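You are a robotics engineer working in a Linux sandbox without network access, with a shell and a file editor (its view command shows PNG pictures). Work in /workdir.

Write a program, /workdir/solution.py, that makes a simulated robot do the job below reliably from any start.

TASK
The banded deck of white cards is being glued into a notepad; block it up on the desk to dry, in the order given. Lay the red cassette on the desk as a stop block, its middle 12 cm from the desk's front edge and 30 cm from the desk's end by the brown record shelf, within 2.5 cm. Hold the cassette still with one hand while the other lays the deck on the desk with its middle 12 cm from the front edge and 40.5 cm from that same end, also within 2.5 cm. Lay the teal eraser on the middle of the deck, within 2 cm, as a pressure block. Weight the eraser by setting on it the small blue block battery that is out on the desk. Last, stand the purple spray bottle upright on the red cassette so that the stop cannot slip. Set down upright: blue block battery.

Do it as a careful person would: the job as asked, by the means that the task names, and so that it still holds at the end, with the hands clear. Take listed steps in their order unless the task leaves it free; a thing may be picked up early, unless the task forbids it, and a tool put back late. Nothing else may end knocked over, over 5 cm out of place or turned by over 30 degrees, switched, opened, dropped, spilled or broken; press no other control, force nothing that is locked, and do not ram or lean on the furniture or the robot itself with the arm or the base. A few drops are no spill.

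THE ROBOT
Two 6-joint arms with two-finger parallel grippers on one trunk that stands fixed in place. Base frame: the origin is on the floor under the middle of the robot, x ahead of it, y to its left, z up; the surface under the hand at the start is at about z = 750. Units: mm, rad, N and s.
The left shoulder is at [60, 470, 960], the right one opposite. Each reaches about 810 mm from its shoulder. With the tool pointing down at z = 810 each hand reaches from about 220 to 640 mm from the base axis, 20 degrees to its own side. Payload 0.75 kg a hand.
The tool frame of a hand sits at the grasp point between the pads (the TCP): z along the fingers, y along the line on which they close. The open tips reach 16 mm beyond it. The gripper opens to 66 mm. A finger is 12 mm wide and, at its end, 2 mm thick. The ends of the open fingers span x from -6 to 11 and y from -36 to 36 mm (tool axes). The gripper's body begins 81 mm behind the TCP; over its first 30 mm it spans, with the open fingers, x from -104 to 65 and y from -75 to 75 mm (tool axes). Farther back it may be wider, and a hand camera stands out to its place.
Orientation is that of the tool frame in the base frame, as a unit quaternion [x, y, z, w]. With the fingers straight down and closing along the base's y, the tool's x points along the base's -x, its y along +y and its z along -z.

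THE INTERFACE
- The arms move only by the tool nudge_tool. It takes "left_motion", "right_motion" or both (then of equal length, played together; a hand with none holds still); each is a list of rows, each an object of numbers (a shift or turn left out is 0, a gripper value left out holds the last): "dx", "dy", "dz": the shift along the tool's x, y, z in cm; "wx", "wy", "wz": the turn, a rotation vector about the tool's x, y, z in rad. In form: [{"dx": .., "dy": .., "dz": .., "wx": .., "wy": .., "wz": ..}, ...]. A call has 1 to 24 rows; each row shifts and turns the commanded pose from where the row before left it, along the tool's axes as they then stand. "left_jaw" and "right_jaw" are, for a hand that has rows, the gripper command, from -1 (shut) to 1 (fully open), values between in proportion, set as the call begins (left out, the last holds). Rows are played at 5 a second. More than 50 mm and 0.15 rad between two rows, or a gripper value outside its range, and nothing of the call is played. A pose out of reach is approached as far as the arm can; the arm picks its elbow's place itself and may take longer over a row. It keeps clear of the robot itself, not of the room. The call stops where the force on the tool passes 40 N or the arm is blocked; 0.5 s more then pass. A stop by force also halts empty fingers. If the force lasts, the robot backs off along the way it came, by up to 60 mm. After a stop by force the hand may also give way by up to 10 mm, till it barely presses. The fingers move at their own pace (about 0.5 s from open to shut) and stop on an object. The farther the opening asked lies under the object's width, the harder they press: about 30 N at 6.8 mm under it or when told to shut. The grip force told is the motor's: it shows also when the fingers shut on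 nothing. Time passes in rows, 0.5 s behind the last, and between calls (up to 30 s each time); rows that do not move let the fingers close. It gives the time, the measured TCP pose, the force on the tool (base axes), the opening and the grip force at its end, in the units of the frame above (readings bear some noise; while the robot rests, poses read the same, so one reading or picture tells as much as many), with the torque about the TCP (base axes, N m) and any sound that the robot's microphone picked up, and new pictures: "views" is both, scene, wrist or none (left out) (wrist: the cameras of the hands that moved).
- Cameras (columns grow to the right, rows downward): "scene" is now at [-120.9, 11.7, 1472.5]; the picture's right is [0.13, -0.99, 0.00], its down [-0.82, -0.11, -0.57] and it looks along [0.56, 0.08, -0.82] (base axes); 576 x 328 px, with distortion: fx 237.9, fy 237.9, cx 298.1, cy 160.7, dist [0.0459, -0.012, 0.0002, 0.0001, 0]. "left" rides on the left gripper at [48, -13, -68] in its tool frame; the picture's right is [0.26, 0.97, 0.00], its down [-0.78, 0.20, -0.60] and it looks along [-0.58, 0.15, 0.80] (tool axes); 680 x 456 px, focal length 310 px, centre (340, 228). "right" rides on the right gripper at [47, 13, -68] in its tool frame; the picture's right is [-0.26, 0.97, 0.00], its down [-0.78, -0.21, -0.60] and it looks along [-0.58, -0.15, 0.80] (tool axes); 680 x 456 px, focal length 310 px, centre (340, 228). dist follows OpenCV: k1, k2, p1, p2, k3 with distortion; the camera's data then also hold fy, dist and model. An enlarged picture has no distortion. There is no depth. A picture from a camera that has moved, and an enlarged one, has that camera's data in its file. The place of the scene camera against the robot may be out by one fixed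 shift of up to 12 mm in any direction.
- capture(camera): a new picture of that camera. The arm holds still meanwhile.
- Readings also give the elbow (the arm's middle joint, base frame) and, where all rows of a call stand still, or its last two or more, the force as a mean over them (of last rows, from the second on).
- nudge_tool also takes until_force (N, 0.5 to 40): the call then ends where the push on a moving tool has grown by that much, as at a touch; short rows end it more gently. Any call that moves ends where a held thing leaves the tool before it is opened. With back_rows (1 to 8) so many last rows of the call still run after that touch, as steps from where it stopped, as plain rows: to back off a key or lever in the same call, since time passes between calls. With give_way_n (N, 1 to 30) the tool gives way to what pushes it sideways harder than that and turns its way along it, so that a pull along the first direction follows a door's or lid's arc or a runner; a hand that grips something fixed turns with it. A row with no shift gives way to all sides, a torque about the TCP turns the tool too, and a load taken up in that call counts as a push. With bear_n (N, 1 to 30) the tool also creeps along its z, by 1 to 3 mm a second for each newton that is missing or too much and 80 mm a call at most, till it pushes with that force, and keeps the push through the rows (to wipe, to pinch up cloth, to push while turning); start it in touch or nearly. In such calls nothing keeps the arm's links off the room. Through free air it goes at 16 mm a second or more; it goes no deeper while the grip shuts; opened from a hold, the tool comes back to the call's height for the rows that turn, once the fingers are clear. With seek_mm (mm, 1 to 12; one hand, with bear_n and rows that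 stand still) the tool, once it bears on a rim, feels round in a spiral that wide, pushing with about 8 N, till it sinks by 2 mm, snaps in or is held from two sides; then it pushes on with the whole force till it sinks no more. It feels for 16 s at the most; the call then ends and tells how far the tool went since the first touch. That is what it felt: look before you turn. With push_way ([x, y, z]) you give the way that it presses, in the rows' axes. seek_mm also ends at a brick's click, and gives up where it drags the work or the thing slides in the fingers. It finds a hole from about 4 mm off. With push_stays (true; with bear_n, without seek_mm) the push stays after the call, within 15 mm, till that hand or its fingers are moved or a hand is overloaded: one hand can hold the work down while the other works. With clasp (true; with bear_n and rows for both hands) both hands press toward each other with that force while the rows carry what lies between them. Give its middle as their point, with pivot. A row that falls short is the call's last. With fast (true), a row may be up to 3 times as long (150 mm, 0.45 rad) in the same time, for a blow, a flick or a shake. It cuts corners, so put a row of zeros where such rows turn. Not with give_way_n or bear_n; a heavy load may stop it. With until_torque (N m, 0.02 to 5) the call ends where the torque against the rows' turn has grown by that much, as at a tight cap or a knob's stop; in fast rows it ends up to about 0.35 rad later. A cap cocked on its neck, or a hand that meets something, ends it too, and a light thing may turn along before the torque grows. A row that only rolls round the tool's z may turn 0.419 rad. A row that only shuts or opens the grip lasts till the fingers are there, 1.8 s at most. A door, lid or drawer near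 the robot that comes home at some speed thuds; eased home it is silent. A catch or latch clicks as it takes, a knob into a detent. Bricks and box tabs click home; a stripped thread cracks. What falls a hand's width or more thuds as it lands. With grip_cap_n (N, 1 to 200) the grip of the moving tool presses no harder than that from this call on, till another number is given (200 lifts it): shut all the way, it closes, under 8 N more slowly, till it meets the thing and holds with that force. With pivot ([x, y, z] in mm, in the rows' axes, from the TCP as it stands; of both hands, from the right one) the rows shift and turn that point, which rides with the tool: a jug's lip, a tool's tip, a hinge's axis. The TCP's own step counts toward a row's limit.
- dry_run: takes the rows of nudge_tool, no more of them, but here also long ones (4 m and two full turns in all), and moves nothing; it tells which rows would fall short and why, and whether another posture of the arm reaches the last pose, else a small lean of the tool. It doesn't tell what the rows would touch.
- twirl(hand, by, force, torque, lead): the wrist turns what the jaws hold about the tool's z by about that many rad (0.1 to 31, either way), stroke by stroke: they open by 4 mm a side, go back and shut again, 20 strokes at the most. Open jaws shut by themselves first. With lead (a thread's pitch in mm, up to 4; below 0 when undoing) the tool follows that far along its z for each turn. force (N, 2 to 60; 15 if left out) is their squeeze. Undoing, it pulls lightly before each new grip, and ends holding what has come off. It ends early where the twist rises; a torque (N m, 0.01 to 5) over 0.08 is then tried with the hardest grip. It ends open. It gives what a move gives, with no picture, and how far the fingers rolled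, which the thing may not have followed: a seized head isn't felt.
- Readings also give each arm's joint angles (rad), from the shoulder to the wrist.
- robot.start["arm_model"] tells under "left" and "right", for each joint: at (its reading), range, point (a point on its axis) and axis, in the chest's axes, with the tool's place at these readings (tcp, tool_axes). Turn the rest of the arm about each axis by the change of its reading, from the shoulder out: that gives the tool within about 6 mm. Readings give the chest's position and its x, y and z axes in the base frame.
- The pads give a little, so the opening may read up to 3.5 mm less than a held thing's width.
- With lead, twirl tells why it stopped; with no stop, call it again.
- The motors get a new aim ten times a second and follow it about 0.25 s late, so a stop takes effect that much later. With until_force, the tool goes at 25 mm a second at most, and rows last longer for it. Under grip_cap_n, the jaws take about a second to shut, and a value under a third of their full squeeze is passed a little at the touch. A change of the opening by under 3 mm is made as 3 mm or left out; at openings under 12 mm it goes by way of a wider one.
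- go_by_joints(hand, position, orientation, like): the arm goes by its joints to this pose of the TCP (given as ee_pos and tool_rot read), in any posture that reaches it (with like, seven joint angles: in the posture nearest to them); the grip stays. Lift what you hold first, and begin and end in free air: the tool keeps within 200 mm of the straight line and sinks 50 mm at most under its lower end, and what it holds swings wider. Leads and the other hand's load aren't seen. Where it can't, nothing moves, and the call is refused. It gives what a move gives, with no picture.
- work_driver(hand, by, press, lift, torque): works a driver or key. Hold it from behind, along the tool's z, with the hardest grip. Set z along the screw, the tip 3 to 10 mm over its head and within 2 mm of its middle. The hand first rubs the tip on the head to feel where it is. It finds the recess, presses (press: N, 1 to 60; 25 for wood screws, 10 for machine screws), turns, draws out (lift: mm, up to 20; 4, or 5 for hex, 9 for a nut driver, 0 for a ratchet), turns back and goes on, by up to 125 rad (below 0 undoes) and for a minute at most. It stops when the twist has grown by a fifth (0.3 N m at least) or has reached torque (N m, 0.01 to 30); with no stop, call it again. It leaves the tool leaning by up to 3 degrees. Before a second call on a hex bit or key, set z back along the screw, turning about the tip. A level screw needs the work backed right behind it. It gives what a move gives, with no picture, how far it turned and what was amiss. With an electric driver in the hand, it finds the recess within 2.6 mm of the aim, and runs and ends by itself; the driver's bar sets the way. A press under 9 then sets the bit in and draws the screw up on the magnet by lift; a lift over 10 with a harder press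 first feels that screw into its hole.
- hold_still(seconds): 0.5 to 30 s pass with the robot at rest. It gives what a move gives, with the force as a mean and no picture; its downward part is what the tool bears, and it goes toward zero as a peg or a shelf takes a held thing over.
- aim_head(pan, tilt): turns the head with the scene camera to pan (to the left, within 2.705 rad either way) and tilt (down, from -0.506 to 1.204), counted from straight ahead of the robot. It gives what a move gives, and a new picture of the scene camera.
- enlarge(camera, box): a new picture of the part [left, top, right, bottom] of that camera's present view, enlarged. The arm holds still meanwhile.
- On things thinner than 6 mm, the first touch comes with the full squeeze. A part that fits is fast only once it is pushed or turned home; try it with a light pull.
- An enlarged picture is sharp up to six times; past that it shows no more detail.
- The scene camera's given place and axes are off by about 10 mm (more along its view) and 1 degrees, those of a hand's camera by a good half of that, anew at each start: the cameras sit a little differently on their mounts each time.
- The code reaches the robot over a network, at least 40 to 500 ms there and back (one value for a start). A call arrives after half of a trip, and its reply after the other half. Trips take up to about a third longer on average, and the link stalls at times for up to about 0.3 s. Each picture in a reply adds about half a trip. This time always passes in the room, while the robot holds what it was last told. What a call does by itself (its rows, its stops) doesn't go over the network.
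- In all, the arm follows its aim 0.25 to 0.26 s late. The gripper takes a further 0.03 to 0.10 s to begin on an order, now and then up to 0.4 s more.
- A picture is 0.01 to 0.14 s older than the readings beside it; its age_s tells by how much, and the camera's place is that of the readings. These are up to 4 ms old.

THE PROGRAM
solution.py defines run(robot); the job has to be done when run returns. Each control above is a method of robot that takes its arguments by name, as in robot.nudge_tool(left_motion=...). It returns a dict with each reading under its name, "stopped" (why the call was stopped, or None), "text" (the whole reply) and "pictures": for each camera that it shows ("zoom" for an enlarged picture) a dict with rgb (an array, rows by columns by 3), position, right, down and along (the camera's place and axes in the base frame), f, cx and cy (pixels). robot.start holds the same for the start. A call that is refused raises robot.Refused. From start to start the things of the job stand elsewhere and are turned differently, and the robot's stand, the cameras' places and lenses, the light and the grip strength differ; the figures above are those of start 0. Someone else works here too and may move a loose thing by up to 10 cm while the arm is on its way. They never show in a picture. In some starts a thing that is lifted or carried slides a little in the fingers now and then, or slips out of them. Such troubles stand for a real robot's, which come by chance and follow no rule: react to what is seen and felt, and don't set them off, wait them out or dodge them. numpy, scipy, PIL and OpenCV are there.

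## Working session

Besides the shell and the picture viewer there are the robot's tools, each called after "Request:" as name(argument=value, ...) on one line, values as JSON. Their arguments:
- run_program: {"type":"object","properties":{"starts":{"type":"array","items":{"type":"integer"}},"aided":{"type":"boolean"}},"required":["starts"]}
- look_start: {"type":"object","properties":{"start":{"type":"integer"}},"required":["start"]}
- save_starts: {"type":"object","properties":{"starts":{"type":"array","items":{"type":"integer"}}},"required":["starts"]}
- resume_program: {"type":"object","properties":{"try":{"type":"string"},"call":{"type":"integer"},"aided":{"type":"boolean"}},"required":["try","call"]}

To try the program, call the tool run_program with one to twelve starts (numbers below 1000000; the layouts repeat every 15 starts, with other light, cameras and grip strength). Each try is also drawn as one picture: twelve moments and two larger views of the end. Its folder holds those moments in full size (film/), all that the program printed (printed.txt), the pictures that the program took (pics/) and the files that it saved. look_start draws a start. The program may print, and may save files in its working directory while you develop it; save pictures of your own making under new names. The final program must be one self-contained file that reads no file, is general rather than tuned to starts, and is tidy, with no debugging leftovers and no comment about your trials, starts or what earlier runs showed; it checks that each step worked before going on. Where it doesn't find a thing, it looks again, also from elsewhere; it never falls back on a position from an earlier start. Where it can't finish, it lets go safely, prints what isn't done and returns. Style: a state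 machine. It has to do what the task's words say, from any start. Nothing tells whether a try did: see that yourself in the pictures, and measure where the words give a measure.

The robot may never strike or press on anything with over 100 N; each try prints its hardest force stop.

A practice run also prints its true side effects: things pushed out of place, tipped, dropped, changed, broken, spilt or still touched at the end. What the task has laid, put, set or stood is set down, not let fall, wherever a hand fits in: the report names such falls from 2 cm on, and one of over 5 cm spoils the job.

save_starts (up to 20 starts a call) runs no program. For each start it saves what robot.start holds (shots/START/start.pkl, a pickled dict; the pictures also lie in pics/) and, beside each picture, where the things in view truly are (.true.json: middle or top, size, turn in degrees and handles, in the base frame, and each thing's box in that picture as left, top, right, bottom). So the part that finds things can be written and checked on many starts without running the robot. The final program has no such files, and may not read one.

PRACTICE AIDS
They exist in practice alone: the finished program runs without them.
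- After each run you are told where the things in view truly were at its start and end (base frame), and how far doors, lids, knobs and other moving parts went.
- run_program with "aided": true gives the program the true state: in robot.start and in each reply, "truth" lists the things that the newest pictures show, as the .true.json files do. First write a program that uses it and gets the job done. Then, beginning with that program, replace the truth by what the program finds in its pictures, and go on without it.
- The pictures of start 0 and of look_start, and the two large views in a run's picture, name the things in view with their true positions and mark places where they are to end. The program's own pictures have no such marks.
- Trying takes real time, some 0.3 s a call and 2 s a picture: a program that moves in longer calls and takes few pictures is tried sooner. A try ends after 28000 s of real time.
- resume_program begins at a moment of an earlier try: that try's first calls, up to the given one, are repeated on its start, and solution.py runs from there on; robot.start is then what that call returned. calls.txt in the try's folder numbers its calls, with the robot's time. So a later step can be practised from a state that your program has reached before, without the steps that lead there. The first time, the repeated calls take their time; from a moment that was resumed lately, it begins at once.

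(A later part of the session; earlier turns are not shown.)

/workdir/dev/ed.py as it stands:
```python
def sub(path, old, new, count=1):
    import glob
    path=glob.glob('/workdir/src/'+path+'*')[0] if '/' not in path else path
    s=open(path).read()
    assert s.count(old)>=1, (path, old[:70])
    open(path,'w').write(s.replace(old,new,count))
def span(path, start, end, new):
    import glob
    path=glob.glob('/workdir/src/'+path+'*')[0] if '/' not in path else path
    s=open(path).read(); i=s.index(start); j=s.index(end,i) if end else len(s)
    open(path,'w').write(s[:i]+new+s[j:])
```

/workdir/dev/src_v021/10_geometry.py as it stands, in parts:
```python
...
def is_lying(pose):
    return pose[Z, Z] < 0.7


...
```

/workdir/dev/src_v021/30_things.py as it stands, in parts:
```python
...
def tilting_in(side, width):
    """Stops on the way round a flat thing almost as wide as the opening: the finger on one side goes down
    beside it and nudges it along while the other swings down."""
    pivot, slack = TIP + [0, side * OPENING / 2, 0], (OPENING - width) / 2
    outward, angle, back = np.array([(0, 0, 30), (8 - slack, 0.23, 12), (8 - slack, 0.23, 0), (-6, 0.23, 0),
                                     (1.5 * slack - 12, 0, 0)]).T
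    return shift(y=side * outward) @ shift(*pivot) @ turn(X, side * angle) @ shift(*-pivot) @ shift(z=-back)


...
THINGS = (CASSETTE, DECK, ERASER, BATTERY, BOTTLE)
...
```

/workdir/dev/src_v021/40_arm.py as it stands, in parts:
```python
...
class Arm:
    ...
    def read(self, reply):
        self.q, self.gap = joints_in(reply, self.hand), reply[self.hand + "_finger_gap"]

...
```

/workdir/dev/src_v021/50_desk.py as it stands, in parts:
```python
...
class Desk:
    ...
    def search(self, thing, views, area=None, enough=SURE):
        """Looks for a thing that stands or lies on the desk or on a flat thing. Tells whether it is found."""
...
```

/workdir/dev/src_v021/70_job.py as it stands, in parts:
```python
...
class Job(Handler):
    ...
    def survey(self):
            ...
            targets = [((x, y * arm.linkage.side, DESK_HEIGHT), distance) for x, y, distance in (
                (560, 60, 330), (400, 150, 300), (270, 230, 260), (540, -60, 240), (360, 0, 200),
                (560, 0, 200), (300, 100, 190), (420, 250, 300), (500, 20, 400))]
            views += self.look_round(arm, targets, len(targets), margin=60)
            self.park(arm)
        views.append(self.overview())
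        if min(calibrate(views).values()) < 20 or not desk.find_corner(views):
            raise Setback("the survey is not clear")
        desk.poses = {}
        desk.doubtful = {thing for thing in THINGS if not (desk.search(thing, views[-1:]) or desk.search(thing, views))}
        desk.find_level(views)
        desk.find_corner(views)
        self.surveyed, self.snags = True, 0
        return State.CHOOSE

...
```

```bash
cd /workdir && cat > /tmp/e1.py <<'EOF'
exec(open('/workdir/dev/ed.py').read())
sub('70', """        desk.poses = {}
        desk.doubtful = {thing for thing in THINGS if not (desk.search(thing, views[-1:]) or desk.search(thing, views))}
""", """        desk.poses = {}
        desk.doubtful = {thing for thing in THINGS if not any(
            desk.search(thing, some) and not is_lying(desk.poses[thing])  # from afar, what stands may seem to lie
            for some in (views[-1:], views))}
""")
sub('30', "(-6, 0.23, 0),", "(-4, 0.23, 0),")
sub('30', "(1.5 * slack - 12, 0, 0)", "(1.5 * slack - 14.5, 0, 0)")
EOF
python3 /tmp/e1.py && cat src/40_arm.py && grep -n -B12 -A3 "missed" runs/021_start100/dbg.txt | head -60; cat runs/021_start100/printed.txt | head
```

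```text
# ---------------------------------------------------------------- moving an arm

JOINT_RANGE = np.array([[-2.95, -1.7, 0.62, -2.9, 0.22, -2.9], [2.95, 1.12, 3.0, 2.9, 2.1, 2.9]])
FINGER_BALLS = [(4, -3, 9), (7, -20, 14), (10, -40, 22), (10, -62, 25)]  # outward from the pad, z, radius
BODY_BALLS = [(0, y, -93, 20) for y in (-60, -30, 0, 30, 60)] + [
    (52, -13, -76, 19), (52, 13, -76, 19), (-5, 0, -120, 34), (-50, 0, -122, 22), (-82, 0, -122, 30),
    (0, 0, -165, 33), (0, 0, -200, 38)]
FOREARM_BALLS = [(0, 0, -z, 40) for z in (55, 110, 170, 235, 300)]
PARKING = {"left": shift(200, 420, 1100) @ pointing(-0.5, 0.0), "right": shift(250, -450, 1080) @ pointing(0.5, 0.0)}
COMPLIANCE = np.array([5.0, 6.5, 3.7]) * 1e-6  # of the three big joints, rad per N mm
PATH_STEPS = 50


def softness(q):
    """How far each joint sags from its command under the arm's weight, and how far friction makes it trail."""
    strain = math.sin(q[1] + 0.2) + 0.7 * math.sin(q[1] + q[2])
    return np.array([0, -18, -3, 0, 0, 0]) * strain * 1e-3, np.array([2.5, 9 + 7 * abs(strain), 5.5, 2, 2, 3]) * 1e-3


def bulges(low):
    """Offsets along a path that bend it aside and, unless it is to stay low, well upward."""
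    random, share = np.random.default_rng(1), np.linspace(0, 1, PATH_STEPS)
    offsets = [np.zeros((PATH_STEPS, 3))]
    for size in np.geomspace(20, 300, 120):
        knots = [0, random.uniform(0.1, 0.45), random.uniform(0.55, 0.9), 1]
        bends = size * (random.normal(0, 0.5, 3) + random.normal(0, 0.2, (2, 3)))
        bends[:, Z] = np.abs(bends[:, Z]) * (random.choice([0, 0, 0.1, 0.5]) if low else 1.5)
        offsets.append(np.column_stack([np.interp(share, knots, [0, *way, 0]) for way in bends.T]))
    return np.array(offsets)


@dataclass
class Load:
    """A thing in a hand, and its pose in the tool frame."""
    thing: Thing
    within: np.ndarray
    stranded: bool = False  # the last try to take it to a free spot failed

    def room(self, tools, solids):
        """Least distance from the thing to the solids, for a stack of tool poses."""
        return piecewise(lambda some: clearance(apply(some @ self.within, self.thing.bulk), 0.0, solids), tools, 16)


class Arm:
    """One arm with its gripper and camera. Its poses are true ones, after calibration."""

    def __init__(self, robot, hand):
        self.robot, self.hand = robot, hand
        self.linkage = Linkage(hand, robot.start)
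        self.load = None
        self.read(robot.start)
        self.aim = self.q + softness(self.q)[0]  # the motor angles that were last commanded
        self.effort = np.zeros(3)  # the force read at the end of the last move, less the load's weight

    def read(self, reply):
        self.q, self.gap = joints_in(reply, self.hand), reply[self.hand + "_finger_gap"]

    @property
    def pose(self):
        return self.linkage.true_tool(self.q)

    # -- reach and room

    def angles(self, poses):
        """Motor angles for poses, and how far they stay inside the joints' range (below 0: out of reach)."""
        q = self.linkage.motor_angles(poses)
        spare = np.minimum(q - JOINT_RANGE[0], JOINT_RANGE[1] - q).min(-1)
        return np.nan_to_num(q), np.nan_to_num(spare, nan=-1.0)

    def balls(self, q, gap=None):
        """Centres and radii of balls that fill hand and forearm; without a gap, the fingers are left out."""
        _, wrist, tool = self.linkage.frames(q + self.linkage.deviation(q))
        fingers = [] if gap is None else [(0, side * (gap / 2 + out), z, radius)
                                          for side in (1, -1) for out, z, radius in FINGER_BALLS]
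        hand, forearm = np.array(fingers + BODY_BALLS, float), np.array(FOREARM_BALLS, float)
        centres = np.concatenate([apply(tool, hand[:, :3]), apply(wrist, forearm[:, :3])], -2)
        return centres, np.r_[hand[:, 3], forearm[:, 3]]

    def solids(self, pose=None):
        """Hand and forearm as they are, or as they would be in a pose."""
        balls = self.balls(self.q, self.gap) if pose is None else self.balls(self.angles(pose)[0], OPENING)
        return [Solid(shift(*centre), np.zeros(3), radius) for centre, radius in zip(*balls)]

    def direct_lines(self, start, goal, load):
        """The plainest ways between two poses. A load turns either way about the vertical and keeps its height."""
        if load is None:
            return self.linkage.true_tool(np.linspace(*self.angles(np.array([start, goal]))[0], PATH_STEPS))[None]
        spin = yaw_of(goal @ np.linalg.inv(start))
        lines = np.array([sweep(start, goal, way, PATH_STEPS)
                          for way in (spin, spin - math.copysign(2 * math.pi, spin))])
        feet = load.thing.foot(lines @ load.within)
        return shift(z=np.linspace(feet[0, 0], feet[0, -1], PATH_STEPS) - feet) @ lines

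    def route(self, start, goal, solids, load=None, margin=30.0):
        """A path of motor angles between two poses that keeps clear of the solids, or None.

        A load stays low, and may pass close over what is lower still.
        """
        spare = self.angles(np.array([start, goal]))[1]
        if spare[1] < 0:
            return None
        lines = self.direct_lines(start, goal, load)
        for offsets in (np.zeros((1, PATH_STEPS, 3)), bulges(low=load is not None)):
            poses = (shift(*np.moveaxis(offsets, -1, 0))[:, None] @ lines).reshape(-1, PATH_STEPS, 4, 4)
            paths, leeway = self.angles(poses)
            turns = np.abs(np.diff(paths, axis=1)).max(2)
            possible = (leeway.min(1) > min(spare[0], 0) - 0.04) & (turns.max(1) < 0.4)
            if not possible.any():
                continue
            poses, paths = poses[possible], paths[possible]
            steps = np.linalg.norm(np.diff(poses[..., :3, 3], axis=1), axis=-1) + 40 * turns[possible]
            cost = steps.sum(1)
            room = clearance(*self.balls(paths, self.gap if load is None else OPENING / 2), solids) / margin
            if load is not None:
                feet = load.thing.foot(poses @ load.within)
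                tall = [solid for solid in solids if solid.top() > max(feet.min() - 4, solids[0].top())]
                room = np.minimum(room, load.room(poses, tall) / (0.8 * margin))
                cost += 8 * (feet.mean(1) - feet.min())
            tightest = np.minimum(room[:, 0], room[:, -1])
            if len(offsets) == 1 and (room.min(1) < np.minimum(tightest, 1) - 0.1).all():
                continue
            cost += 25 * (crowding(room[:, 1:], 1.0) * steps).sum(1)
            cost[room.min(1) < np.minimum(tightest - 0.1, 0.3)] = np.inf
            if cost.min() < np.inf:
                return paths[cost.argmin()]
        return None

    # -- motion

    def nudge(self, rows, **options):
        reply = self.robot.nudge_tool(**{self.hand + "_motion": rows}, **options)
        self.read(reply)
        if any(rows) or "bear_n" in options:
            self.effort = np.add(reply[self.hand + "_ft_force"], (0, 0, self.load.thing.weight if self.load else 0))
        if reply["stopped"]:
            raise Setback(reply["stopped"])
        return reply

    def lag(self):
        """How far the joints trail their command: as was planned, unless the motors' effort tells otherwise."""
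        sag, play = softness(self.q)
        lag = np.clip(self.aim - self.q - sag, -play, play)
        wrists = self.linkage.frames(self.q + 1e-3 * np.eye(4, 6, -1))[1][:, :3, 3]
        felt = -COMPLIANCE * (1e3 * (wrists[1:] - wrists[0]) @ self.effort) - 0.27 * sag[:3]
        lag[:3] = np.where(np.abs(felt - lag[:3]) > 0.008, felt, lag[:3])
        return lag

    def follow(self, path, pace, rest=1):
        """Follows a path of motor angles, easing in and out; pace is the mean travel per row."""
        tools = self.linkage.frames(path)[2]
        steps = np.maximum(np.linalg.norm(np.diff(tools[:, :3, 3], axis=0), axis=1),
                           250 * np.linalg.norm(np.diff(tools[:, :3, :3], axis=0), axis=(1, 2)) / math.sqrt(2))
        travel = np.r_[0, np.cumsum(steps + 1e-6)]
        marks = travel[-1] * (1 - np.cos(np.linspace(0, math.pi, 2 + math.ceil(travel[-1] / pace)))) / 2
        wanted = np.column_stack([np.interp(marks, travel, joint) for joint in path.T])
        lag, rows = self.lag(), []
        self.aim = self.q + softness(self.q)[0] + lag
        for before, q in zip(np.vstack([self.q, wanted[1:-1]]), wanted[1:]):
            sag, play = softness(q)
            lag = np.clip(lag + 12 * (q - before), -play, play)
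            rows += self.rows(self.aim, q + sag + lag)
            self.aim = q + sag + lag
        rows += [{}] * rest
        for first in range(0, len(rows), 24):
            self.nudge(rows[first:first + 24])

    def rows(self, start, end):
        """Rows that take the commanded pose from one set of motor angles to another."""
        step = between(*self.linkage.frames([start, end])[2])
        if np.linalg.norm(step[:3]) > 48 or np.linalg.norm(step[3:]) > 0.145:
            return self.rows(start, (start + end) / 2) + self.rows((start + end) / 2, end)
        return [dict(zip(("dx", "dy", "dz", "wx", "wy", "wz"), (step * [0.1, 0.1, 0.1, 1, 1, 1]).tolist()))]

    def travel(self, goal, solids, margin=30.0, short=0.0):
        """Goes to a pose, or till it is so far short of it, round whatever is in the way."""
        paths = (self.route(self.pose, goal, solids, self.load, share * margin) for share in (1, 0.6))
        path = next((path for path in paths if path is not None), None)
        if path is None:
            raise Setback(f"no free way for the {self.hand} hand")
        left = np.linalg.norm(self.linkage.true_tool(path)[:, :3, 3] - goal[:3, 3], axis=1)
        self.follow(path[:2 + np.nonzero(left >= short)[0][-1]], 22 if self.load is None else 12)

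    def glide(self, *stops, pace=8, rest=1):
        """Goes in straight lines through poses."""
        path, spare = self.angles(np.concatenate([sweep(a, b) for a, b in zip((self.pose, *stops), stops)]))
        if spare.min() < -0.15 or np.abs(np.diff(path, axis=0)).max() > 0.5:
            raise Setback(f"out of reach for the {self.hand} hand")
        self.follow(path, pace, rest)

    def settle(self, goal, tolerance=1.8):
        """Goes to a pose and corrects what the soft joints leave."""
        for _ in range(3):
            self.glide(goal, rest=2)
            if np.linalg.norm(between(self.pose, goal)[:3]) < tolerance:
                break

    def shifts(self, offset, count):
        """So many rows that together shift the commanded pose by an offset in the base frame."""
        return [dict(zip(("dx", "dy", "dz"), (0.1 * (offset @ self.pose[:3, :3]) / count).tolist()))] * count

    def press_down(self, force, rows, slide=(0, 0, 0), stay=False):
        """Creeps down till the hand bears on something with this force, and may slide. Returns the view from there."""
        return self.look(self.shifts(slide, rows), bear_n=force, push_way=(-self.pose[Z, :3]).tolist(), push_stays=stay)

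    def set_gap(self, gap):
        self.nudge([{}] * 3, **{self.hand + "_jaw": float(np.clip(2 * gap / OPENING - 1, -1, 1))})

    def look(self, rows=None, **options):
        picture = self.nudge(rows or [{}] * 2, views="wrist", **options)["pictures"][self.hand]
        return View(picture, self.linkage, self.q, self.gap)


71- 204.0 #62 refit cassette [22] True (382.6 147.4 748.2 y-90.2 t0.0)  sup 0.88 shown 0.91
72- 204.0 #62 refit cassette [21, 22] True (382.5 147.7 748.2 y-90.2 t0.0)  sup 0.93 shown 1.91
73- 204.0 #62 GRASP
74- 207.2 #63   glide left (368.4 139.1 783.9 y89.8 t16.5) err [-1.1 -0.4 -0.5] [ 0.1  0.1 -0. ] dq [ 2.  1. -1.  1.  2.  2.] F [10.6, -14.3, -7.0] gap 66.0
75- 209.0 #64   glide left (371.1 141.1 772.4 y89.8 t16.5) err [-0.2 -1.3  0.8] [-0.2 -0.3 -0. ] dq [ 2. -2.  1. -1. -5.  2.] F [2.2, -3.9, 5.6] gap 66.0
76- 210.8 #65   glide left (384.1 141.0 772.4 y89.8 t16.5) err [-3.5 -1.3 -0.1] [ 0.  -0.2  0.2] dq [ 7. -4.  8.  2. -5.  2.] F [-11.9, 11.1, 7.1] gap 66.0
77- 212.4 #66   glide left (384.1 141.0 772.4 y89.8 t16.5) err [ 3.2 -0.9  2.8] [-0.2 -0.1 -0.3] dq [ -3.  -1. -10.  -1.   6.   0.] F [-10.5, 12.0, 2.7] gap 66.0
78- 214.0 #67   glide left (384.1 141.0 772.4 y89.8 t16.5) err [1.  2.1 0.2] [-0.   0.3 -0.2] dq [-3. -1.  2. -3.  2.  2.] F [3.5, -5.9, 5.9] gap 65.8
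79- 217.0 #68   glide left (393.0 142.2 765.4 y89.8 t10.0) err [4.3 0.1 6.1] [-1.1 -0.6 -0.3] dq [ -3. -16.   6. -10. -11.   6.] F [-10.3, 11.0, 8.2] gap 66.0
80- 218.6 #69   glide left (393.0 142.2 765.4 y89.8 t10.0) err [ 2.7 -0.4  7.1] [-0.3 -0.3 -0.5] dq [ -3. -13.  -4.  -0.   8.   4.] F [-7.5, 9.8, 9.3] gap 66.0
81- 220.2 #70   glide left (393.0 142.2 765.4 y89.8 t10.0) err [ 2.5 -0.7  7.1] [-0.3 -0.4 -0.3] dq [ -3. -13.  -4.   2.   7.  -1.] F [6.5, -3.6, 11.1] gap 66.0
82- 222.2 #71   gap left 0 37.0 (396.7 136.9 782.2 y90.0 t8.6)
83: 222.2 #71 SAID GRASP: missed the cassette
84- 222.2 #71 RECOVER
85- 223.8 #72   gap left 61.0 61.2 (392.5 138.5 772.5 y89.6 t9.2)
86- 226.0 #73   glide left (392.3 130.5 821.9 y89.6 t9.2) err [ 1.4 -3.5  7.4] [-0.4 -1.1  0.2] dq [ -0. -14.  -5.   7.  -1.  -8.] F [-2.0, 2.6, -8.4] gap 61.0
GRASP: missed the cassette
CARRY: stopped in row 7 (right hand): the held thing left the tool; the commanded pose is now the measured one
done
t 686.1 calls 301 views 97 cpu 35
```

```bash
cd /workdir && cat src/20_view.py; cat dev/sum.py; cat dev/build.sh; ls dev
```

```text
# ---------------------------------------------------------------- pictures

# Colour cues: weights on the white-balanced channels, and the least step that counts as an edge.
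CUES = {
    "light": ((1 / 3, 1 / 3, 1 / 3), 0.025),
    "label": ((0.0, 1.0, 0.0), 0.25),
    "tan": ((0.5, 0.5, -1.0), 0.03),
    "red": ((1.0, -1.0, 0.0), 0.06),
    "teal": ((-1.0, 0.7, 0.3), 0.06),
    "blue": ((-0.2, -0.8, 1.0), 0.04),
    "metal": ((0.5, 0.2, -1.0), 0.08),
    "purple": ((0.2, -1.0, 0.8), 0.05),
    "orange": ((1.0, 0.0, -1.0), 0.1),
}

# Colours under white light: direction in RGB, how far it may stray, and the least brightness.
COLOURS = {
    "white": ((0.575, 0.577, 0.580), 0.035, 0.4),
    "tan": ((0.615, 0.590, 0.523), 0.024, 0.4),
    "red": ((0.817, 0.433, 0.382), 0.10, 0.08),
    "teal": ((0.309, 0.646, 0.698), 0.10, 0.1),
    "blue": ((0.398, 0.525, 0.752), 0.09, 0.1),
    "purple": ((0.518, 0.414, 0.749), 0.085, 0.08),
    "orange": ((0.793, 0.552, 0.257), 0.09, 0.15),
}

# Outline of a finger in the tool frame: x, y outward from its pad, z.
FINGER_END = np.array([[8.2, 0, 14.7], [-1.5, 0, 14.7], [8.2, 2.4, 14.7], [-1.5, 2.4, 14.7]])
FINGER_SLOPE = np.array([[0.206, 0.096, -1], [-0.351, 0.096, -1], [0.206, 0.426, -1], [-0.351, 0.426, -1]])
FINGER_ROOT = np.array([[24, 7, -58], [-27, 7, -58], [24, 30, -58], [-27, 30, -58]])
PAD_INSET = 0.3


def finger_points(points, side, gap):
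    """Points of the finger on one side (1 or -1) of the tool, at this opening."""
    return (points + [0, gap / 2 - PAD_INSET, 0]) * [1, side, 1]


class View:
    """A picture with the camera that took it."""

    def __init__(self, picture, mounting, reading, gap=None):
        self.rgb = picture["rgb"]
        self.focal = picture["f"]
        self.centre = np.array([picture["cx"], picture["cy"]]) - 0.5
        self.mounting, self.reading, self.gap = mounting, reading, gap
        self.update()
        pixels = self.rgb[::4, ::4].reshape(-1, 3).astype(float)
        level = pixels.sum(1)
        bright = pixels[(level >= np.percentile(level, 75)) & (level <= np.percentile(level, 95))]
        self.white = np.maximum(np.median(bright, 0), 1).astype(np.float32)
        self.smooth = cv2.blur(self.rgb, (3, 3))

    def update(self):
        """Takes up the present calibration."""
        self.pose = self.mounting.camera(self.reading)
        self.position = self.pose[:3, 3]
        self.hidden = np.zeros(self.rgb.shape[:2], np.uint8)
        if self.gap is not None:
            tool, knuckle = self.mounting.true_tool(self.reading), FINGER_END + 45 * FINGER_SLOPE
            self.hidden = self.without(apply(tool, finger_points(piece, side, self.gap)) for side in (1, -1)
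                                       for piece in (np.r_[FINGER_END, knuckle], np.r_[knuckle, FINGER_ROOT])).hidden

    def without(self, bodies):
        """The same view with these convex bodies masked out."""
        view = copy.copy(self)
        view.hidden = self.hidden.copy()
        for body in bodies:
            if self.depth(body).max() > 10:
                outline = cv2.convexHull(self.project(body).round().astype(np.int32))
                cv2.fillConvexPoly(view.hidden, outline, 1)
                cv2.polylines(view.hidden, [outline], True, 1, 7)
        return view

    def depth(self, points):
        return (points - self.position) @ self.pose[:3, Z]

    def project(self, points):
        local = (points - self.position) @ self.pose[:3, :3]
        return local[..., :2] / np.maximum(local[..., 2:], 5.0) * self.focal + self.centre

    def bearings(self, pixels):
        """Unit rays through pixels, in the camera's axes."""
        return unit(np.c_[(np.atleast_2d(pixels) - self.centre) / self.focal, np.ones(len(np.atleast_2d(pixels)))])

    def colours(self, pixels, smooth=False):
        """White-balanced colours at a 2-D array of pixel positions."""
        return sample(self.smooth if smooth else self.rgb, pixels) / self.white

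    def shows(self, pixels):
        """Which pixels lie in the picture and are not masked out."""
        rows, columns = self.hidden.shape
        u, v = np.moveaxis(np.round(pixels).astype(int), -1, 0)
        inside = (u > 1) & (v > 1) & (u < columns - 2) & (v < rows - 2)
        return inside & (self.hidden[np.clip(v, 0, rows - 1), np.clip(u, 0, columns - 1)] == 0)


def colour_share(views, colour, places):
    """For a 2-D array of places, the share of the views that show this colour there."""
    direction, tolerance, least = COLOURS[colour]
    votes, voters = 0.1, 0.25
    for view in views:
        pixels = view.project(places)
        rgb, seen = view.colours(pixels, smooth=True), view.shows(pixels)
        likeness = np.clip(2 - np.linalg.norm(unit(rgb) - direction, axis=-1) / tolerance, 0, 1)
        votes, voters = votes + likeness * (rgb.mean(-1) > least) * seen, voters + seen
    return (votes / voters).astype(np.float32)


def sample(image, pixels):
    """Interpolated values of an image at a 2-D array of pixel positions."""
    return piecewise(lambda part: cv2.remap(image, part, None, cv2.INTER_LINEAR, borderMode=cv2.BORDER_REPLICATE),
                     pixels.astype(np.float32), 30000)


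# ---------------------------------------------------------------- calibration


def fingertip_edges(views):
    """Measures the open fingers' outline in a hand's pictures.

    Returns the edges of the finger model (tool frame) and a pixel seen on each.
    """
    view, linkage = views[0], views[0].mounting
    shade = np.minimum(np.sort([(v.rgb / v.white).mean(2) for v in views], 0)[-2:].mean(0), 0.8)
    edges, signs = [], []
    for side in (-1, 1):
        end, back = (finger_points(FINGER_END + length * FINGER_SLOPE, side, OPENING) for length in (0, 22))
        for a, b in ((back[2], end[2]), (end[0], end[1]), (end[1], back[1])):
            edges += [(a + t * (b - a), a + (t + 0.01) * (b - a)) for t in np.linspace(0.2, 0.8, 7)]
            signs += [-side] * 7
    edges = np.array(edges)
    soft = cv2.GaussianBlur(shade, (0, 0), 2.0)

    def seen_from(offsets):
        """The edges' pixels and the ways outward from them, for each offset of the camera."""
        local = apply(np.linalg.inv(linkage.drawn_mount), edges) - offsets[:, None, None]
        pixels = local[..., :2] / local[..., 2:] * view.focal + view.centre
        return pixels[:, :, 0], unit(pixels[:, :, 1] - pixels[:, :, 0]) @ [[0, -1], [1, 0]] * np.array(signs)[:, None]

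    def contrast(offsets):
        pixels, normals = seen_from(offsets)
        return (sample(soft, pixels + 3 * normals) - sample(soft, pixels - 3 * normals)).sum(1)

    offsets = block(np.arange(-16, 17), np.arange(-16, 17), np.arange(-28, 29, 2))
    (expected,), (normals,) = seen_from(offsets[[piecewise(contrast, offsets, 2000).argmax()]])
    steps = np.arange(-6, 6.01, 0.25)
    slope = np.diff(sample(shade, expected[:, None] + steps[:, None] * normals[:, None]), axis=1).clip(0) ** 4
    found = slope @ (steps[1:] + steps[:-1]) / 2 / (slope.sum(1) + 1e-12)
    return edges, expected + found[:, None] * normals


def matched_rays(views):
    """Finds the same spots in pairs of pictures. Returns the pictures' indices and the two bearings."""
    sift = cv2.SIFT_create(contrastThreshold=0.012, enable_precise_upscale=True)
    features = []
    for view in views:
        free = cv2.erode(1 - view.hidden, np.ones((11, 11)))
        spots, looks = sift.detectAndCompute(cv2.cvtColor(view.rgb, cv2.COLOR_RGB2GRAY), free)
        looks = np.ones((0, 128)) if looks is None else np.sqrt(looks / looks.sum(1, keepdims=True))
        features.append((view.bearings(np.reshape([spot.pt for spot in spots], (-1, 2))), looks))
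    indices, bearings = [], []
    for a, b in itertools.combinations(range(len(views)), 2):
        likeness = features[a][1] @ features[b][1].T
        if min(likeness.shape) < 8 or np.linalg.norm(views[a].position - views[b].position) < 25:
            continue
        best = likeness.argmax(1)
        second, first = np.sqrt(np.maximum(1 - np.partition(likeness, -2, 1)[:, -2:], 0)).T
        good = np.nonzero((likeness.argmax(0)[best] == np.arange(len(best))) & (first < 0.78 * second))[0]
        indices += [(a, b)] * len(good)
        bearings += zip(features[a][0][good], features[b][0][best[good]])
    return np.reshape(indices, (-1, 2)), np.reshape(bearings, (-1, 2, 3))


def calibrate(views):
    """Finds the errors of arms and cameras: rays to the same spot must meet, and the fingers lie where seen.

    Returns the number of matches that agree, for each mounting.
    """
    mountings = list(dict.fromkeys(view.mounting for view in views))
    spread = np.concatenate([m.ERROR_SPREAD for m in mountings])
    splits = np.cumsum([len(m.ERROR_SPREAD) for m in mountings])[:-1]
    hands = [[v for v in views if v.mounting is m] for m in mountings if isinstance(m, Linkage)]
    fingers = [(own[0], *fingertip_edges(own)) for own in hands]

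    def adopt(x):
        for mounting, error in zip(mountings, np.split(x * spread, splits)):
            mounting.error = error

    def finger_misfit():
        misfit = []
        for view, edges, pixels in fingers:
            local = apply(np.linalg.inv(view.mounting.mount()), edges)
            misfit.append((unit(np.cross(local[:, 0], local[:, 1])) * view.bearings(pixels)).sum(1) * view.focal)
        return np.concatenate(misfit)

    def meet(indices, bearings):
        """By how many pixels the rays miss each other, and where they meet."""
        poses = np.array([view.mounting.camera(view.reading) for view in views])[indices]
        a, b = np.einsum("nkij,nkj->kni", poses[..., :3, :3], bearings)
        base = poses[:, 1, :3, 3] - poses[:, 0, :3, 3]
        across, normal_a, normal_b = np.cross(a, b), np.cross(base, a), np.cross(base, b)
        miss = (base * across).sum(1) / np.sqrt((normal_a ** 2 + normal_b ** 2).sum(1) + 1e-9)
        distance = (normal_b * across).sum(1) / ((across ** 2).sum(1) + 1e-9)
        return miss * views[-1].focal, poses[:, 0, :3, 3] + a * distance[:, None]

    def soften(misfit, scale):
        return np.sign(misfit) * np.sqrt(np.log1p((misfit / scale) ** 2))

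    def solve(misfit, x):
        def residuals(x):
            adopt(x)
            return np.r_[misfit(), soften(finger_misfit(), 2.0) * 3, x]
        x = least_squares(residuals, x, max_nfev=15).x
        adopt(x)
        for view in views:
            view.update()
        return x

    x = solve(finger_misfit, np.zeros(len(spread)))
    indices, bearings = matched_rays(views)
    pairs = indices @ [len(views), 1]
    for scale in (12.0, 4.0, 1.5, 0.7):
        miss, spots = meet(indices, bearings)
        keep = (np.abs(miss) < 3 * scale) & (np.abs(spots[:, Z] - DESK_HEIGHT - 40) < 70 + 12 * scale)
        weight = np.minimum(1.0, 15 / np.bincount(pairs[keep], minlength=len(views) ** 2)[pairs[keep]]) ** 0.5
        x = solve(lambda: weight * soften(meet(indices[keep], bearings[keep])[0], scale), x)
    agreeing = indices[np.abs(meet(indices, bearings)[0]) < 1.0].ravel()
    return {m: sum(views[i].mounting is m for i in agreeing) for m in mountings}


# sum.py RUNPREFIX : short report on the runs
import sys,glob,re,numpy as np
for d in sorted(glob.glob(f'/workdir/runs/{sys.argv[1]}*'),key=lambda d:(d.split('_')[0],int(d.split('start')[-1]))):
    try: L=open(d+'/dbg.txt').read().split('\n')
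    except Exception: continue
    err=np.array([[float(v) for v in re.search(r'err \[(.*?)\]',l).group(1).split()] for l in L if ' glide ' in l] or [[0,0,0]])
    print('==',d.split('/')[-1],L[-2].split()[:2],'glide rms',np.sqrt((err**2).mean(0)).round(1),'max',np.abs(err).max(0))
    for l in L:
        if re.search('TRULY|SOUND|SAID|SEEK|ASIDE|BRING|NOPLAN|Error|Traceback'+(('|'+sys.argv[2]) if len(sys.argv)>2 else ''),l): print('  ',l[:200])
#!/bin/bash
# build.sh [dev [extra python lines] [extra file]]
cd /workdir
python3 - "$1" "$2" "$3" <<'P'
import glob,sys
s='\n\n\n'.join(open(f).read().strip('\n') for f in sorted(glob.glob('src/*.py')))+'\n'
if sys.argv[1]=='dev': s+=open('dev/rec.py').read()
if sys.argv[2]: s+=sys.argv[2]+'\n'+open('dev/'+sys.argv[3]).read()
compile(s,'solution.py','exec'); open('solution.py','w').write(s); print(len(s.split('\n')),'lines')
P
_all.py
ba.py
ba1.pkl
ba13.pkl
ba3.pkl
ba4.pkl
base.py
bias.py
build.sh
dims.py
ed.py
fing.pkl
fing.py
kin.py
load.py
log.sh
pics.py
rec.py
ref1.pkl
ref13.pkl
ref3.pkl
ref4.pkl
refits.py
scen_drag.py
scen_drop.py
servo.py
show.py
solution_v012.py
src_v012
src_v014
src_v019
src_v021
src_v1
sum.py
tfind.py
tplan.py
util.py
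```

```bash
cd /workdir && (timeout 270 python3 dev/tplan.py 0 0 2>&1 | tail -18 | cut -c1-170) & cd /workdir && (timeout 500 python3 dev/tplan.py 1 7 2>&1 | tail -18 | cut -c1-170 > /tmp/tp1.txt); wait; echo ----; cat /tmp/tp1.txt; cd /workdir && dev/build.sh dev
```

```text
0  cass:l0 q1.8 10° | hold 40° | deck:r1 q2.0 10° | eras:r0 q1.9 0° | batt:r0 q1.1 20° | bott:l0 q1.6 0° | "done" 2s
1  cass:l0 q1.9 0° | hold 20° | deck:r1 q1.6 20° | eras:r0 q1.0 20° | batt:l0 q0.8 40° | bott:l0 q1.1 20° | "done" 1s
2  (493 122)aside bott:l0 q1.5 30° | cass:l0 q1.9 20° | hold 20° | deck:r0 q2.0 10° | eras:r0 q1.5 0° | batt:r0 q1.2 20° | bott:l0 q1.2 30° | "done" 4s
3  cass:l1 q1.8 0° | hold 40° | deck:r0 q2.1 0° | eras:r0 q1.3 0° | batt:l1 q1.3 30° | bott:l0 q1.6 10° | "done" 2s
4  cass:l1 q1.9 20° | hold 20° | deck:r0 q1.7 10° | eras:r0 q1.5 10° | batt:l1 q1.2 20° | bott:l0 q1.5 0° | "done" 2s
5  cass:l1 q1.4 30° | hold 40° | deck:r1 q1.8 10° | eras:r0 q1.1 10° | batt:l1 q0.8 20° | bott:l0 q1.4 0° | "done" 2s
6  cass:l0 q1.8 0° | hold 20° | deck:r0 q2.1 0° | eras:r0 q1.7 0° | batt:r0 q1.1 20° | bott:l0 q1.5 10° | "done" 1s
7  cass:l1 q1.4 10° | hold 20° | deck:r1 q1.7 20° | eras:r0 q1.0 20° | batt:l1 q1.5 30° | bott:l0 q0.9 40° | "done" 1s
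8  cass:l1 q1.6 10° | hold 30° | deck:r0 q2.1 0° | eras:r0 q1.5 0° | batt:r1 q1.1 20° | bott:l0 q1.5 20° | "done" 2s
9  cass:l0 q1.9 10° | hold 20° | deck:r0 q2.1 0° | eras:r0 q1.9 0° | batt:r1 q1.0 10° | bott:l0 q1.6 20° | "done" 1s
10  cass:l1 q1.5 10° | hold 20° | deck:r0 q1.8 0° | eras:r0 q1.1 10° | batt:r0 q1.1 30° | bott:l0 q1.4 20° | "done" 3s
11  cass:l0 q1.6 10° | hold 20° | deck:r0 q2.0 0° | eras:r0 q1.4 0° | batt:r1 q0.9 30° | bott:l0 q1.5 20° | "done" 2s
12  cass:l1 q1.5 10° | hold 30° | deck:r0 q1.8 0° | eras:r0 q1.6 0° | batt:r0 q1.3 40° | bott:l0 q0.9 40° | "done" 2s
13  cass:l0 q1.8 10° | hold 20° | deck:r0 q1.9 0° | eras:r0 q1.4 0° | batt:l0 q1.2 10° | bott:l0 q1.6 0° | "done" 3s
14  cass:l0 q1.8 0° | hold 20° | deck:r0 q2.0 0° | eras:r0 q1.3 0° | batt:l0 q0.9 10° | bott:l0 q1.3 10° | "done" 2s
peak MB 124
----
0 bottle(446 136 y32) cass:l0 q1.8 10° | hold 30° | deck:r0 q1.9 0° | eras:r0 q1.9 0° | batt:r0 q1.1 20° | bott:l0 q1.2 10° | "done" 2s
1 bottle(609 254 y97) cass:l1 q1.9 0° | hold 20° | deck:r1 q1.6 20° | eras:r0 q1.0 20° | batt:l1 q0.9 30° | bott:l0 q1.0 40° | "done" 2s
2 deck(352 -115 y-110) (493 122)aside bott:l0 q1.2 20° | cass:l1 q1.8 10° | hold 30° | deck:r0 q1.8 10° | eras:r0 q1.5 0° | batt:r0 q1.2 20° | bott:l0 q1.3 30° | "done" 5
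3 battery(523 16 y101) cass:l1 q1.8 0° | hold 40° | deck:r0 q2.1 0° | eras:r0 q1.3 0° | batt:r1 q0.9 40° | bott:l0 q1.6 10° | "done" 1s
4 eraser(475 -145 y-88) cass:l1 q1.9 20° | hold 20° | deck:r0 q1.7 10° | eras:r0 q1.4 10° | batt:l1 q1.2 20° | bott:l0 q1.5 0° | "done" 2s
5 eraser(423 -141 y-92) cass:l1 q1.4 30° | hold 40° | deck:r1 q1.8 10° | eras:r0 q1.6 10° | batt:l1 q0.8 20° | bott:l0 q1.4 0° | "done" 2s
6 bottle(354 233 y-70) cass:l0 q1.5 20° | hold 20° | deck:r0 q2.1 0° | eras:r0 q1.7 0° | batt:r0 q1.1 20° | bott:l0 q1.9 10° | "done" 2s
7 cassette(358 154 y-98) cass:l1 q1.9 20° | hold 20° | deck:r1 q1.7 20° | eras:r0 q1.0 20° | batt:l1 q1.5 30° | bott:l0 q0.9 40° | "done" 1s
8 bottle(424 143 y5) cass:r0 q1.3 30° | hold 40° | deck:r1 q2.2 10° | eras:r0 q1.5 0° | batt:r1 q1.1 20° | bott:l0 q1.5 20° | "done" 3s
9 bottle(555 177 y102) cass:l0 q1.9 10° | hold 20° | deck:r0 q2.1 0° | eras:r0 q1.9 0° | batt:r1 q1.0 10° | bott:l0 q1.0 20° | "done" 2s
10 bottle(497 127 y-68) (497 127)aside bott:l0 q1.2 20° | cass:l1 q1.6 0° | hold 20° | deck:r0 q1.8 0° | eras:r0 q1.1 10° | batt:r0 q1.1 30° | bott:l0 q1.2 20° | "done" 5
11 bottle(435 222 y169) cass:l0 q1.6 10° | hold 30° | deck:r0 q2.0 0° | eras:r0 q1.4 0° | batt:r1 q0.9 30° | bott:l0 q1.8 20° | "done" 2s
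12 bottle(566 165 y91) cass:l1 q1.7 0° | hold 20° | deck:r0 q1.8 0° | eras:r0 q1.6 0° | batt:r0 q1.1 30° | bott:l0 q0.9 30° | "done" 2s
13 cassette(284 207 y-76) cass:l1 q1.8 20° | hold 20° | deck:r0 q1.9 0° | eras:r0 q1.4 0° | batt:l0 q1.2 10° | bott:l0 q1.6 0° | "done" 3s
14 battery(388 67 y130) cass:l1 q1.9 10° | hold 40° | deck:r1 q2.0 0° | eras:r0 q1.3 0° | batt:l1 q1.2 20° | bott:l0 q1.3 10° | "done" 3s
peak MB 123
1922 lines
```

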